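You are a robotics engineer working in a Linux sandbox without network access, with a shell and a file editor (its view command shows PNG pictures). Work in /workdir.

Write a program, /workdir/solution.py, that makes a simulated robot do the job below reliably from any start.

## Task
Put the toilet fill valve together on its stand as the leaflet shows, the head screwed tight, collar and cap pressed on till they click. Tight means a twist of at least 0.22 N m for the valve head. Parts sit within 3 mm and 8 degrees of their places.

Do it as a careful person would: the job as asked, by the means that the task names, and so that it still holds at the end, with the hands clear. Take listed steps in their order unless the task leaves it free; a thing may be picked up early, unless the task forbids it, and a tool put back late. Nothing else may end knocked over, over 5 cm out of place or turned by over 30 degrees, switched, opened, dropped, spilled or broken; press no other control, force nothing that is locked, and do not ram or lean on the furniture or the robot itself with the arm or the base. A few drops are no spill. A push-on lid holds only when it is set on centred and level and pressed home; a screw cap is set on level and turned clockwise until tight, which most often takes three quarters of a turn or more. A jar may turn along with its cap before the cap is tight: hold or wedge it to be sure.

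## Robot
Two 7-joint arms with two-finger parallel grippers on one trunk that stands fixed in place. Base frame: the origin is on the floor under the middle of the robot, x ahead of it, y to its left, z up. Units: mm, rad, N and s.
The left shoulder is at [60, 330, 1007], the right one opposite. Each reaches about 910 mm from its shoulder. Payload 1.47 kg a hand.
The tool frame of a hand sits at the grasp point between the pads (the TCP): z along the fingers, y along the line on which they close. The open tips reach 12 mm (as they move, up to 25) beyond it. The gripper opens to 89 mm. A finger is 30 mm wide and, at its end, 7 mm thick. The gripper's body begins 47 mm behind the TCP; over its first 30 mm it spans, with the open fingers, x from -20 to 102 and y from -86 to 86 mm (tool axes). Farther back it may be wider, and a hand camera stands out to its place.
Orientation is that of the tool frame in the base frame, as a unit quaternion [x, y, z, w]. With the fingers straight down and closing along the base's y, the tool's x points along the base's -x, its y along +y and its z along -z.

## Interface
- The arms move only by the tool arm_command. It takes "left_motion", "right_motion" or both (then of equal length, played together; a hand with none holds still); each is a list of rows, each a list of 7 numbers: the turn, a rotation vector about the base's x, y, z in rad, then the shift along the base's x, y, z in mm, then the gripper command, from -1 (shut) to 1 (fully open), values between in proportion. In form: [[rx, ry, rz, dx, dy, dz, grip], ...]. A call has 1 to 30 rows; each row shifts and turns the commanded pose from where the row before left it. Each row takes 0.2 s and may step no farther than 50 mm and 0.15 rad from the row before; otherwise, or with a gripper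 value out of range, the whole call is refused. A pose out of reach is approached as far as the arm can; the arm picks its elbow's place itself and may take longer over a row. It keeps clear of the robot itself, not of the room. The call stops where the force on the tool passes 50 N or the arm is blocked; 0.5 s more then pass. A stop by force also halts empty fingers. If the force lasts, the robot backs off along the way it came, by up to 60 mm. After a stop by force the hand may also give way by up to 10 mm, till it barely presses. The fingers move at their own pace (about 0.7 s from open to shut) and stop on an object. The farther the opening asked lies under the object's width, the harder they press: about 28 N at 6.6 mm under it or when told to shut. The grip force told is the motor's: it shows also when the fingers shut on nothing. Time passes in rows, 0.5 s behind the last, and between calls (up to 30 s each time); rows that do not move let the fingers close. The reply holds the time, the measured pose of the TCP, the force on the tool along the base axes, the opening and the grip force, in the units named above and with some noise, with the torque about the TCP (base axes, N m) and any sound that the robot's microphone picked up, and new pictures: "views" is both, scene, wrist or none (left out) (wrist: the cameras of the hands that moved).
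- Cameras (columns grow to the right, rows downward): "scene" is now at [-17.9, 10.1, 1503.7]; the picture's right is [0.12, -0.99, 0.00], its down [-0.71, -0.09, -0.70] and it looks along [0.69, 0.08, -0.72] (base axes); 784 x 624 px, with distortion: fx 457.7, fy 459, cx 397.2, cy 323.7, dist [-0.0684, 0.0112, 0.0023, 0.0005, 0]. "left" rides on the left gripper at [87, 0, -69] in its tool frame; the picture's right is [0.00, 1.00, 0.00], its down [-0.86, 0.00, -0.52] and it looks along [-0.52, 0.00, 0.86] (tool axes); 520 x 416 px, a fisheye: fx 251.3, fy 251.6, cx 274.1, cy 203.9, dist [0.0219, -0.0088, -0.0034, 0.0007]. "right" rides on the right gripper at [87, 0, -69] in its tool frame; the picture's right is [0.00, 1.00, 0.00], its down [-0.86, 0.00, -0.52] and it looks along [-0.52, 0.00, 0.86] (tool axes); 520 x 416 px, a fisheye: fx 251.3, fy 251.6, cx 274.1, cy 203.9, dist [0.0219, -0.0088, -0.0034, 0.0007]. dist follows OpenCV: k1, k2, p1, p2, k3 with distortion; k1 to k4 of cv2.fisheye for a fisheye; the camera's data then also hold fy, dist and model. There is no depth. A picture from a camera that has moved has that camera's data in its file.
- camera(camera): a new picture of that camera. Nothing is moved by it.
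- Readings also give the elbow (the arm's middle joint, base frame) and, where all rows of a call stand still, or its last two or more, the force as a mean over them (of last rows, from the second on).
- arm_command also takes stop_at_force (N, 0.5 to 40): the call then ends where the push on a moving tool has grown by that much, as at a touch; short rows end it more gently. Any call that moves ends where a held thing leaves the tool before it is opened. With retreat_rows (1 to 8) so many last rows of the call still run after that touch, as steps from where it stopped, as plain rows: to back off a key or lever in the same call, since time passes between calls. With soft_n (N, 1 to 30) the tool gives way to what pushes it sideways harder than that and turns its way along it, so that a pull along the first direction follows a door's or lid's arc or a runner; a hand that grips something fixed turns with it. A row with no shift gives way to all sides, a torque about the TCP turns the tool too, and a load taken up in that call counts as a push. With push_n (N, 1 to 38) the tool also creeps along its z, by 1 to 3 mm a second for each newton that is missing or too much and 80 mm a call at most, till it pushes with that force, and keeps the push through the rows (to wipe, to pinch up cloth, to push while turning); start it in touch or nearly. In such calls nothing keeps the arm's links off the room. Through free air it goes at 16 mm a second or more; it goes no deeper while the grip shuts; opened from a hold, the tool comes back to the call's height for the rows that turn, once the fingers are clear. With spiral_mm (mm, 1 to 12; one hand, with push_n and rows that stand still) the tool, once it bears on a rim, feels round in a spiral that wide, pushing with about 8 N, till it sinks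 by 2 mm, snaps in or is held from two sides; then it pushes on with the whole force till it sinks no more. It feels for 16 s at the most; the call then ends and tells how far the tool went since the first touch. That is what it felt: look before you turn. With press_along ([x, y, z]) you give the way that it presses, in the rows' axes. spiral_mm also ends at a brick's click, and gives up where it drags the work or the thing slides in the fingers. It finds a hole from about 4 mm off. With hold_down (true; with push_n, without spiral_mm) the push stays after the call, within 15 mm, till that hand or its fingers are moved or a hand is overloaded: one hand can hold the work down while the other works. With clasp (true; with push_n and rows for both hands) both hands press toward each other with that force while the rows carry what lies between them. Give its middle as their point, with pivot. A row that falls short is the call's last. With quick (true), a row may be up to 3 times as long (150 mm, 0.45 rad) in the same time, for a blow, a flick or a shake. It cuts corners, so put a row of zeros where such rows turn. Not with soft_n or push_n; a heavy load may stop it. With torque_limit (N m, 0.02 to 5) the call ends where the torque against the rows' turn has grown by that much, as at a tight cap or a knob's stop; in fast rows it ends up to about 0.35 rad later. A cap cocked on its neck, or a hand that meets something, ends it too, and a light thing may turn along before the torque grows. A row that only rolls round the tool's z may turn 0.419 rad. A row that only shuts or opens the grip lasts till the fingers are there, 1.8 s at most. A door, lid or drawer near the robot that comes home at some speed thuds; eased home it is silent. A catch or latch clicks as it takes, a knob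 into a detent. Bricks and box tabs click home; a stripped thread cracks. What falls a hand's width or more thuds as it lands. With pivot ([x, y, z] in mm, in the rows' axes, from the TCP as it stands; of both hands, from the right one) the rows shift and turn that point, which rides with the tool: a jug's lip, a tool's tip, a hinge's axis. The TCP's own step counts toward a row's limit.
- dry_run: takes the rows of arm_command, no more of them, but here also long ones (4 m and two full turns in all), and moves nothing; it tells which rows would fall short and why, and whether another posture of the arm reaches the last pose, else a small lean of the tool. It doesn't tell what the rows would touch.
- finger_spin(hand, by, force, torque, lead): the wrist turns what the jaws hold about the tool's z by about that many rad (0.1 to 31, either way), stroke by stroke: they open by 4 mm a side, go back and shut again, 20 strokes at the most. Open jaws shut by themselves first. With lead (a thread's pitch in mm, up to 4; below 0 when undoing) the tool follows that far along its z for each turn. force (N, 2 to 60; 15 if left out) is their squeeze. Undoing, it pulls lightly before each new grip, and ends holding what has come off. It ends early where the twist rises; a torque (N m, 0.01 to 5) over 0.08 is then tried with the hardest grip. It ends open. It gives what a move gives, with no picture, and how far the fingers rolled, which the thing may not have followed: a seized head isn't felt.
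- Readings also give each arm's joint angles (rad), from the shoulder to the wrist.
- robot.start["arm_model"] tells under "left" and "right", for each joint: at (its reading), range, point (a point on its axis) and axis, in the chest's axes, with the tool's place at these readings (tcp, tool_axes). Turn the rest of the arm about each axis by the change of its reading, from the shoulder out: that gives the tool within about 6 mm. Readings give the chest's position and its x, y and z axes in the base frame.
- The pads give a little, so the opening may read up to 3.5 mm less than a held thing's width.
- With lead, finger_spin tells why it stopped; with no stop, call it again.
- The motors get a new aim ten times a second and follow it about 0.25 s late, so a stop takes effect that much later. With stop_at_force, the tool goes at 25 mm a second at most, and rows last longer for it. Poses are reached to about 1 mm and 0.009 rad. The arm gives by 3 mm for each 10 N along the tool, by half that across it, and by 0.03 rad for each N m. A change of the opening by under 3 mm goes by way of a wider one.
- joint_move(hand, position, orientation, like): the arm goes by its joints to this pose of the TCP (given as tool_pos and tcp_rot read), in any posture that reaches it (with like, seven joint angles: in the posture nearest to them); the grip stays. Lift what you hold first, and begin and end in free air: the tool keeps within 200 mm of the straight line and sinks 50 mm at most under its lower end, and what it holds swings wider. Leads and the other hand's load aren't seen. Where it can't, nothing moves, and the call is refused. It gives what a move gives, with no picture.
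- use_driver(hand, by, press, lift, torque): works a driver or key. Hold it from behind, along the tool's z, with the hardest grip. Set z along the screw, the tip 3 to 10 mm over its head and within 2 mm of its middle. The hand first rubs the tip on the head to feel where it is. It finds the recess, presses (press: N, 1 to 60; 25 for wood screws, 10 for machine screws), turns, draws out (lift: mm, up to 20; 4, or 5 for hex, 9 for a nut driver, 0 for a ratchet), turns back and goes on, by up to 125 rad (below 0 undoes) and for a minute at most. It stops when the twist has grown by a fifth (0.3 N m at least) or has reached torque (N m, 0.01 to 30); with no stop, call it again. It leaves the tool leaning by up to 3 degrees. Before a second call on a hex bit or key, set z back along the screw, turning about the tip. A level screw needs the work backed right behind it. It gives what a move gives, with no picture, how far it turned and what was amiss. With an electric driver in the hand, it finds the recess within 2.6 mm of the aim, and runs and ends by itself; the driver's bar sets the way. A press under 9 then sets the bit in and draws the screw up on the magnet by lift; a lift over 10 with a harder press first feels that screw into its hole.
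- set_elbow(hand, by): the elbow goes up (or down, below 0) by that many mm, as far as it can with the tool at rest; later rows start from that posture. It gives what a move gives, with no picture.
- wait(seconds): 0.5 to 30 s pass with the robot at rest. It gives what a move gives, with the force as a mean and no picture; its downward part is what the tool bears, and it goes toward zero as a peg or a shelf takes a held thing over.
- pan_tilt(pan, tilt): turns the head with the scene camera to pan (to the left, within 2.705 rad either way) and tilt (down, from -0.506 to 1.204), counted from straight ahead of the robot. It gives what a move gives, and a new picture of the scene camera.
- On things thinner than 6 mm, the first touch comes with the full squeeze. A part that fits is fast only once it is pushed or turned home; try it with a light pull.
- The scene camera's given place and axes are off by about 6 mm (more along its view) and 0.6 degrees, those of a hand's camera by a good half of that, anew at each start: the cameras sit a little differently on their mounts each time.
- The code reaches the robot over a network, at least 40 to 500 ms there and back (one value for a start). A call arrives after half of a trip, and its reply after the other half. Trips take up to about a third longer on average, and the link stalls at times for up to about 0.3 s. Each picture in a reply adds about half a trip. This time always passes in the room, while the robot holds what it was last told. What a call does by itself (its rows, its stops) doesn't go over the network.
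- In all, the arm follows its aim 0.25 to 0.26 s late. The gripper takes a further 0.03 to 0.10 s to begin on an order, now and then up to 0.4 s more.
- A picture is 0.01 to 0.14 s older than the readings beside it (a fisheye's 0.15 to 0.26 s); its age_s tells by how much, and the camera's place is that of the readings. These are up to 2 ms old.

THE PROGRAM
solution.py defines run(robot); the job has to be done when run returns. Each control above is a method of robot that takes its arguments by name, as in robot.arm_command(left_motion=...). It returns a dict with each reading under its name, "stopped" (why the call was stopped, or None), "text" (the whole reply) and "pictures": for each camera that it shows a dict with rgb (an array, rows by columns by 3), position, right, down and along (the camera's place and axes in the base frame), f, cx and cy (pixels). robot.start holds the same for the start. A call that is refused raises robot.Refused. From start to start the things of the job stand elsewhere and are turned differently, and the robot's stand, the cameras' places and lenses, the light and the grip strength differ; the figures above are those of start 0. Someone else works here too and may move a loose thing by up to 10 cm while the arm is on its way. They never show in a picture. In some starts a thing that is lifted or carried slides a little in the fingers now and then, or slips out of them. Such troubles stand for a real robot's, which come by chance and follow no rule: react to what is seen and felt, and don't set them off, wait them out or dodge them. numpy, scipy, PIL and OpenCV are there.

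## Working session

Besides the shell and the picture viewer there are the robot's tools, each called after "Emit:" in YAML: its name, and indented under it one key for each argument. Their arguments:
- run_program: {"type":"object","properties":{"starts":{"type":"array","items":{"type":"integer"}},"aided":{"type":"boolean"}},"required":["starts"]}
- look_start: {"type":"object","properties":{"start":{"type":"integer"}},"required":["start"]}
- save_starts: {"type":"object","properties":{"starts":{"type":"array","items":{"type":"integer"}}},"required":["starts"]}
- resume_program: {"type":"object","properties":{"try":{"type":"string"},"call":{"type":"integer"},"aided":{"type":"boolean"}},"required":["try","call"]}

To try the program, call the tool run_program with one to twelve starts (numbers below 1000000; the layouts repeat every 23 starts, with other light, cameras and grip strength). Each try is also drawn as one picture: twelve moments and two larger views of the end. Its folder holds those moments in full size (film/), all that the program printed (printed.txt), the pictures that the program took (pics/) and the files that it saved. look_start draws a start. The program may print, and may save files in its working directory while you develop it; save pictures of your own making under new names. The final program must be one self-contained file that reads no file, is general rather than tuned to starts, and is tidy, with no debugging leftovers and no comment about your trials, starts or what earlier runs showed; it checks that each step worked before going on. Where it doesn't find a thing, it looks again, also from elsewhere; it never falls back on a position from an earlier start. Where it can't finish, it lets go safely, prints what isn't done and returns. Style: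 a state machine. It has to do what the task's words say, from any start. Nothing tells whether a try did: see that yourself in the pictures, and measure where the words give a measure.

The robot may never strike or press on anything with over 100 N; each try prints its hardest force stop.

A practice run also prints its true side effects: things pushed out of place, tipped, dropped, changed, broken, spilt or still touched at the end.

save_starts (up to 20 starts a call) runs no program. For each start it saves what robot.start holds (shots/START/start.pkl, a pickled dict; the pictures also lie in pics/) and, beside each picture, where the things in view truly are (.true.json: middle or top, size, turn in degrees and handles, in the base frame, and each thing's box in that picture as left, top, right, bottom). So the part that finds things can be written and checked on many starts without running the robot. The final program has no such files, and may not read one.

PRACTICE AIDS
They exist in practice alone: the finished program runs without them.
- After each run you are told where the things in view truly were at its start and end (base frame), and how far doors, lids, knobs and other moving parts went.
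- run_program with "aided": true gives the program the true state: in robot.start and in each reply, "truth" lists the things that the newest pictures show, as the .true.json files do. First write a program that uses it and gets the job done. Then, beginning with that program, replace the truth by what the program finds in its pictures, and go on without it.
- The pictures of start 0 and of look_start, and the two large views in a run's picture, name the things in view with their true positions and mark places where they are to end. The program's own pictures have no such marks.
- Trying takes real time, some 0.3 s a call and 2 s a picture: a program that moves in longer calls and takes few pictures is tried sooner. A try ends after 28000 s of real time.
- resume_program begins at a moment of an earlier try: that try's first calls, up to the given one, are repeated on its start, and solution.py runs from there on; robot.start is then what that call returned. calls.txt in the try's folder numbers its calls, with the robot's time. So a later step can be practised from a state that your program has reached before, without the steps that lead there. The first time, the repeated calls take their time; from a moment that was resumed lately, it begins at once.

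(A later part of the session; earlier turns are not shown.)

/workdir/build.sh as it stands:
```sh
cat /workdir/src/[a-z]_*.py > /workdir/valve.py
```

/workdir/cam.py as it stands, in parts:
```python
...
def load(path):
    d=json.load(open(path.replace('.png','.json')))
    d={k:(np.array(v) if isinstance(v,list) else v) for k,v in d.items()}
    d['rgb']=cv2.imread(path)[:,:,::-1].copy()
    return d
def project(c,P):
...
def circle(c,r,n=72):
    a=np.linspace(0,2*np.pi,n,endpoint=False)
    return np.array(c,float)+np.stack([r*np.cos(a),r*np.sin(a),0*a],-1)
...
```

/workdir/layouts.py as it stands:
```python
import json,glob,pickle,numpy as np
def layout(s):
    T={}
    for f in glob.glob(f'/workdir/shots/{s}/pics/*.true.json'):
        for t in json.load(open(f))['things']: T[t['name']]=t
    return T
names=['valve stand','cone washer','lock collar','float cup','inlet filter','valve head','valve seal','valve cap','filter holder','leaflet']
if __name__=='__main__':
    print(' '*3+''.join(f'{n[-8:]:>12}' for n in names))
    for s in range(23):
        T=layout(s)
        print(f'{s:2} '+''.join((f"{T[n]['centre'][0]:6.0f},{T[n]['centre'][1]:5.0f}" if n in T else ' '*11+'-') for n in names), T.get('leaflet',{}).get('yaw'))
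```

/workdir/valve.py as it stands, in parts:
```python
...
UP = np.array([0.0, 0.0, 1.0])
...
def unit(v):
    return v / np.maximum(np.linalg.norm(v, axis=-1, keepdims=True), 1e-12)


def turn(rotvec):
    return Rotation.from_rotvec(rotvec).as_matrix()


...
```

```bash
cd /workdir; cat runs/017*/printed.txt | grep -v "^swing 450 1050"
```

```text
swing 650 970 1.1 0 [ 0.15  0.35  0.    2.24  0.   -0.55 -0.  ] [ 0.14  0.35  0.02  2.24  0.01 -0.55 -0.01] None
swing 560 970 1.1 0 [ 0.15  0.13  0.    2.57  0.   -0.66 -0.  ] [ 0.18  0.13 -0.04  2.57 -0.   -0.66  0.01] None
swing 520 970 1.1 0 [ 0.15  0.02  0.    2.71  0.   -0.7  -0.  ] [ 0.16  0.02 -0.01  2.71 -0.   -0.69 -0.  ] None
swing 480 970 1.1 0 [ 0.15 -0.09  0.    2.85  0.   -0.72 -0.  ] [ 0.11 -0.09  0.04  2.85  0.   -0.71  0.  ] None
swing 520 970 0.8 0 [ 0.15 -0.13  0.    2.59 -0.   -0.12  0.  ] [ 0.15 -0.13 -0.01  2.59 -0.03 -0.12  0.03] None
swing 400 970 0.4 0 [ 0.15 -0.5   0.    2.65 -0.    0.6   0.  ] [ 0.17 -0.5  -0.02  2.65 -0.01  0.6   0.01] None
swing 330 950 0.0 0 [ 0.15 -0.46  0.    2.53  0.    1.07  0.  ] [ 0.16 -0.47 -0.01  2.54 -0.01  1.07  0.01] None
swing 650 970 1.1 0.4 [ 0.46  0.49  0.    1.94  1.22 -0.67 -0.76] [ 0.48  0.49 -0.02  1.95  1.2  -0.66 -0.74] None
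swing 650 970 0.8 0.4 [ 0.16  0.27  0.    1.96 -1.08  0.33  1.35] [ 0.2   0.27 -0.04  1.96 -1.07  0.33  1.35] None
slide 650 970 1.1 0 [ 0.15  0.35  0.    2.24  0.   -0.55 -0.  ] [ 0.15  0.35  0.01  2.24  0.01 -0.55 -0.01] None [-0.3   0.03 -0.6 ]
slide 560 970 1.1 0 [ 0.15  0.13  0.    2.57  0.   -0.66 -0.  ] [ 0.14  0.13  0.01  2.57  0.   -0.67 -0.  ] None [-0.31  0.09 -1.1 ]
slide 520 970 1.1 0 [ 0.15  0.02  0.    2.71  0.   -0.7  -0.  ] [ 0.14  0.02  0.01  2.72  0.   -0.7   0.  ] None [-0.66  1.01 -0.2 ]
slide 480 970 1.1 0 [ 0.15 -0.09  0.    2.85  0.   -0.72 -0.  ] [ 0.14 -0.09  0.01  2.85  0.01 -0.73 -0.  ] None [-0.71 -0.77 -1.3 ]
slide 450 970 1.1 0 [ 0.15 -0.18  0.    2.95  0.   -0.73 -0.  ] [ 0.14 -0.18  0.01  2.95 -0.01 -0.73  0.  ] None [ 0.85  0.85 -0.2 ]
slide 520 970 0.8 0 [ 0.15 -0.13  0.    2.59 -0.   -0.12  0.  ] [ 0.13 -0.13  0.02  2.59 -0.02 -0.11  0.02] None [ 0.24  1.01 -0.6 ]
slide 400 970 0.4 0 [ 0.15 -0.5   0.    2.65 -0.    0.6   0.  ] [ 0.2  -0.5  -0.05  2.65 -0.04  0.6   0.03] None [0.89 1.28 0.5 ]
slide 330 950 0.0 0 [ 0.15 -0.46  0.    2.53  0.    1.07  0.  ] [ 0.2  -0.47 -0.05  2.54 -0.02  1.07  0.02] None [-0.89  1.21 -0.7 ]
slide 650 970 1.1 0 [ 0.15  0.35  0.    2.24  0.   -0.55 -0.  ] [ 0.17  0.35 -0.02  2.24  0.   -0.55  0.  ] None [-0.2   0.23 -0.1 ]
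slide 650 970 1.1 0.4 [ 0.46  0.49  0.    1.94  1.22 -0.67 -0.76] [ 0.8   0.52 -0.41  1.97  1.21 -0.52 -0.62] None [1.1  0.83 0.5 ]
slide 650 970 1.1 -0.4 [-0.16  0.49  0.    1.94 -1.22 -0.67  0.76] [-0.53  0.52  0.44  1.97 -1.22 -0.51  0.62] None [ 1.4  -0.37  1.  ]
slide 650 970 1.1 0 [ 0.15  0.35  0.    2.24  0.   -0.55 -0.  ] [ 0.13  0.35  0.02  2.23 -0.   -0.55 -0.01] None [ 1.6  -0.17  0.8 ]
slide 650 970 0.8 0 [ 0.15  0.25  0.    2.11 -0.   -0.02  0.  ] [ 0.17  0.25 -0.01  2.11  0.02 -0.02 -0.02] None [-0.1  -0.27  0.4 ]
slide 650 970 0.8 0.4 [ 0.16  0.27  0.    1.96 -1.08  0.33  1.35] [ 1.09  0.43 -0.98  2.05 -0.19  0.13  0.72] None [0.5  0.43 1.2 ]
slide 650 970 0.8 -0.4 [ 0.14  0.27  0.    1.96  1.07  0.33 -1.35] [-0.78  0.42  0.98  2.05  0.22  0.12 -0.75] None [-0.   -0.87  1.9 ]
slide 650 970 0.8 0 [ 0.15  0.25  0.    2.11 -0.   -0.02  0.  ] [ 0.14  0.25  0.01  2.11  0.01 -0.03 -0.01] None [0.1  1.33 0.4 ]
slide 450 1050 0 0 [ 0.15 -0.1   0.    1.91 -0.    1.33  0.  ] [ 0.14 -0.11  0.    1.92 -0.    1.32 -0.01] None [-0.65  1.85  0.4 ]
```

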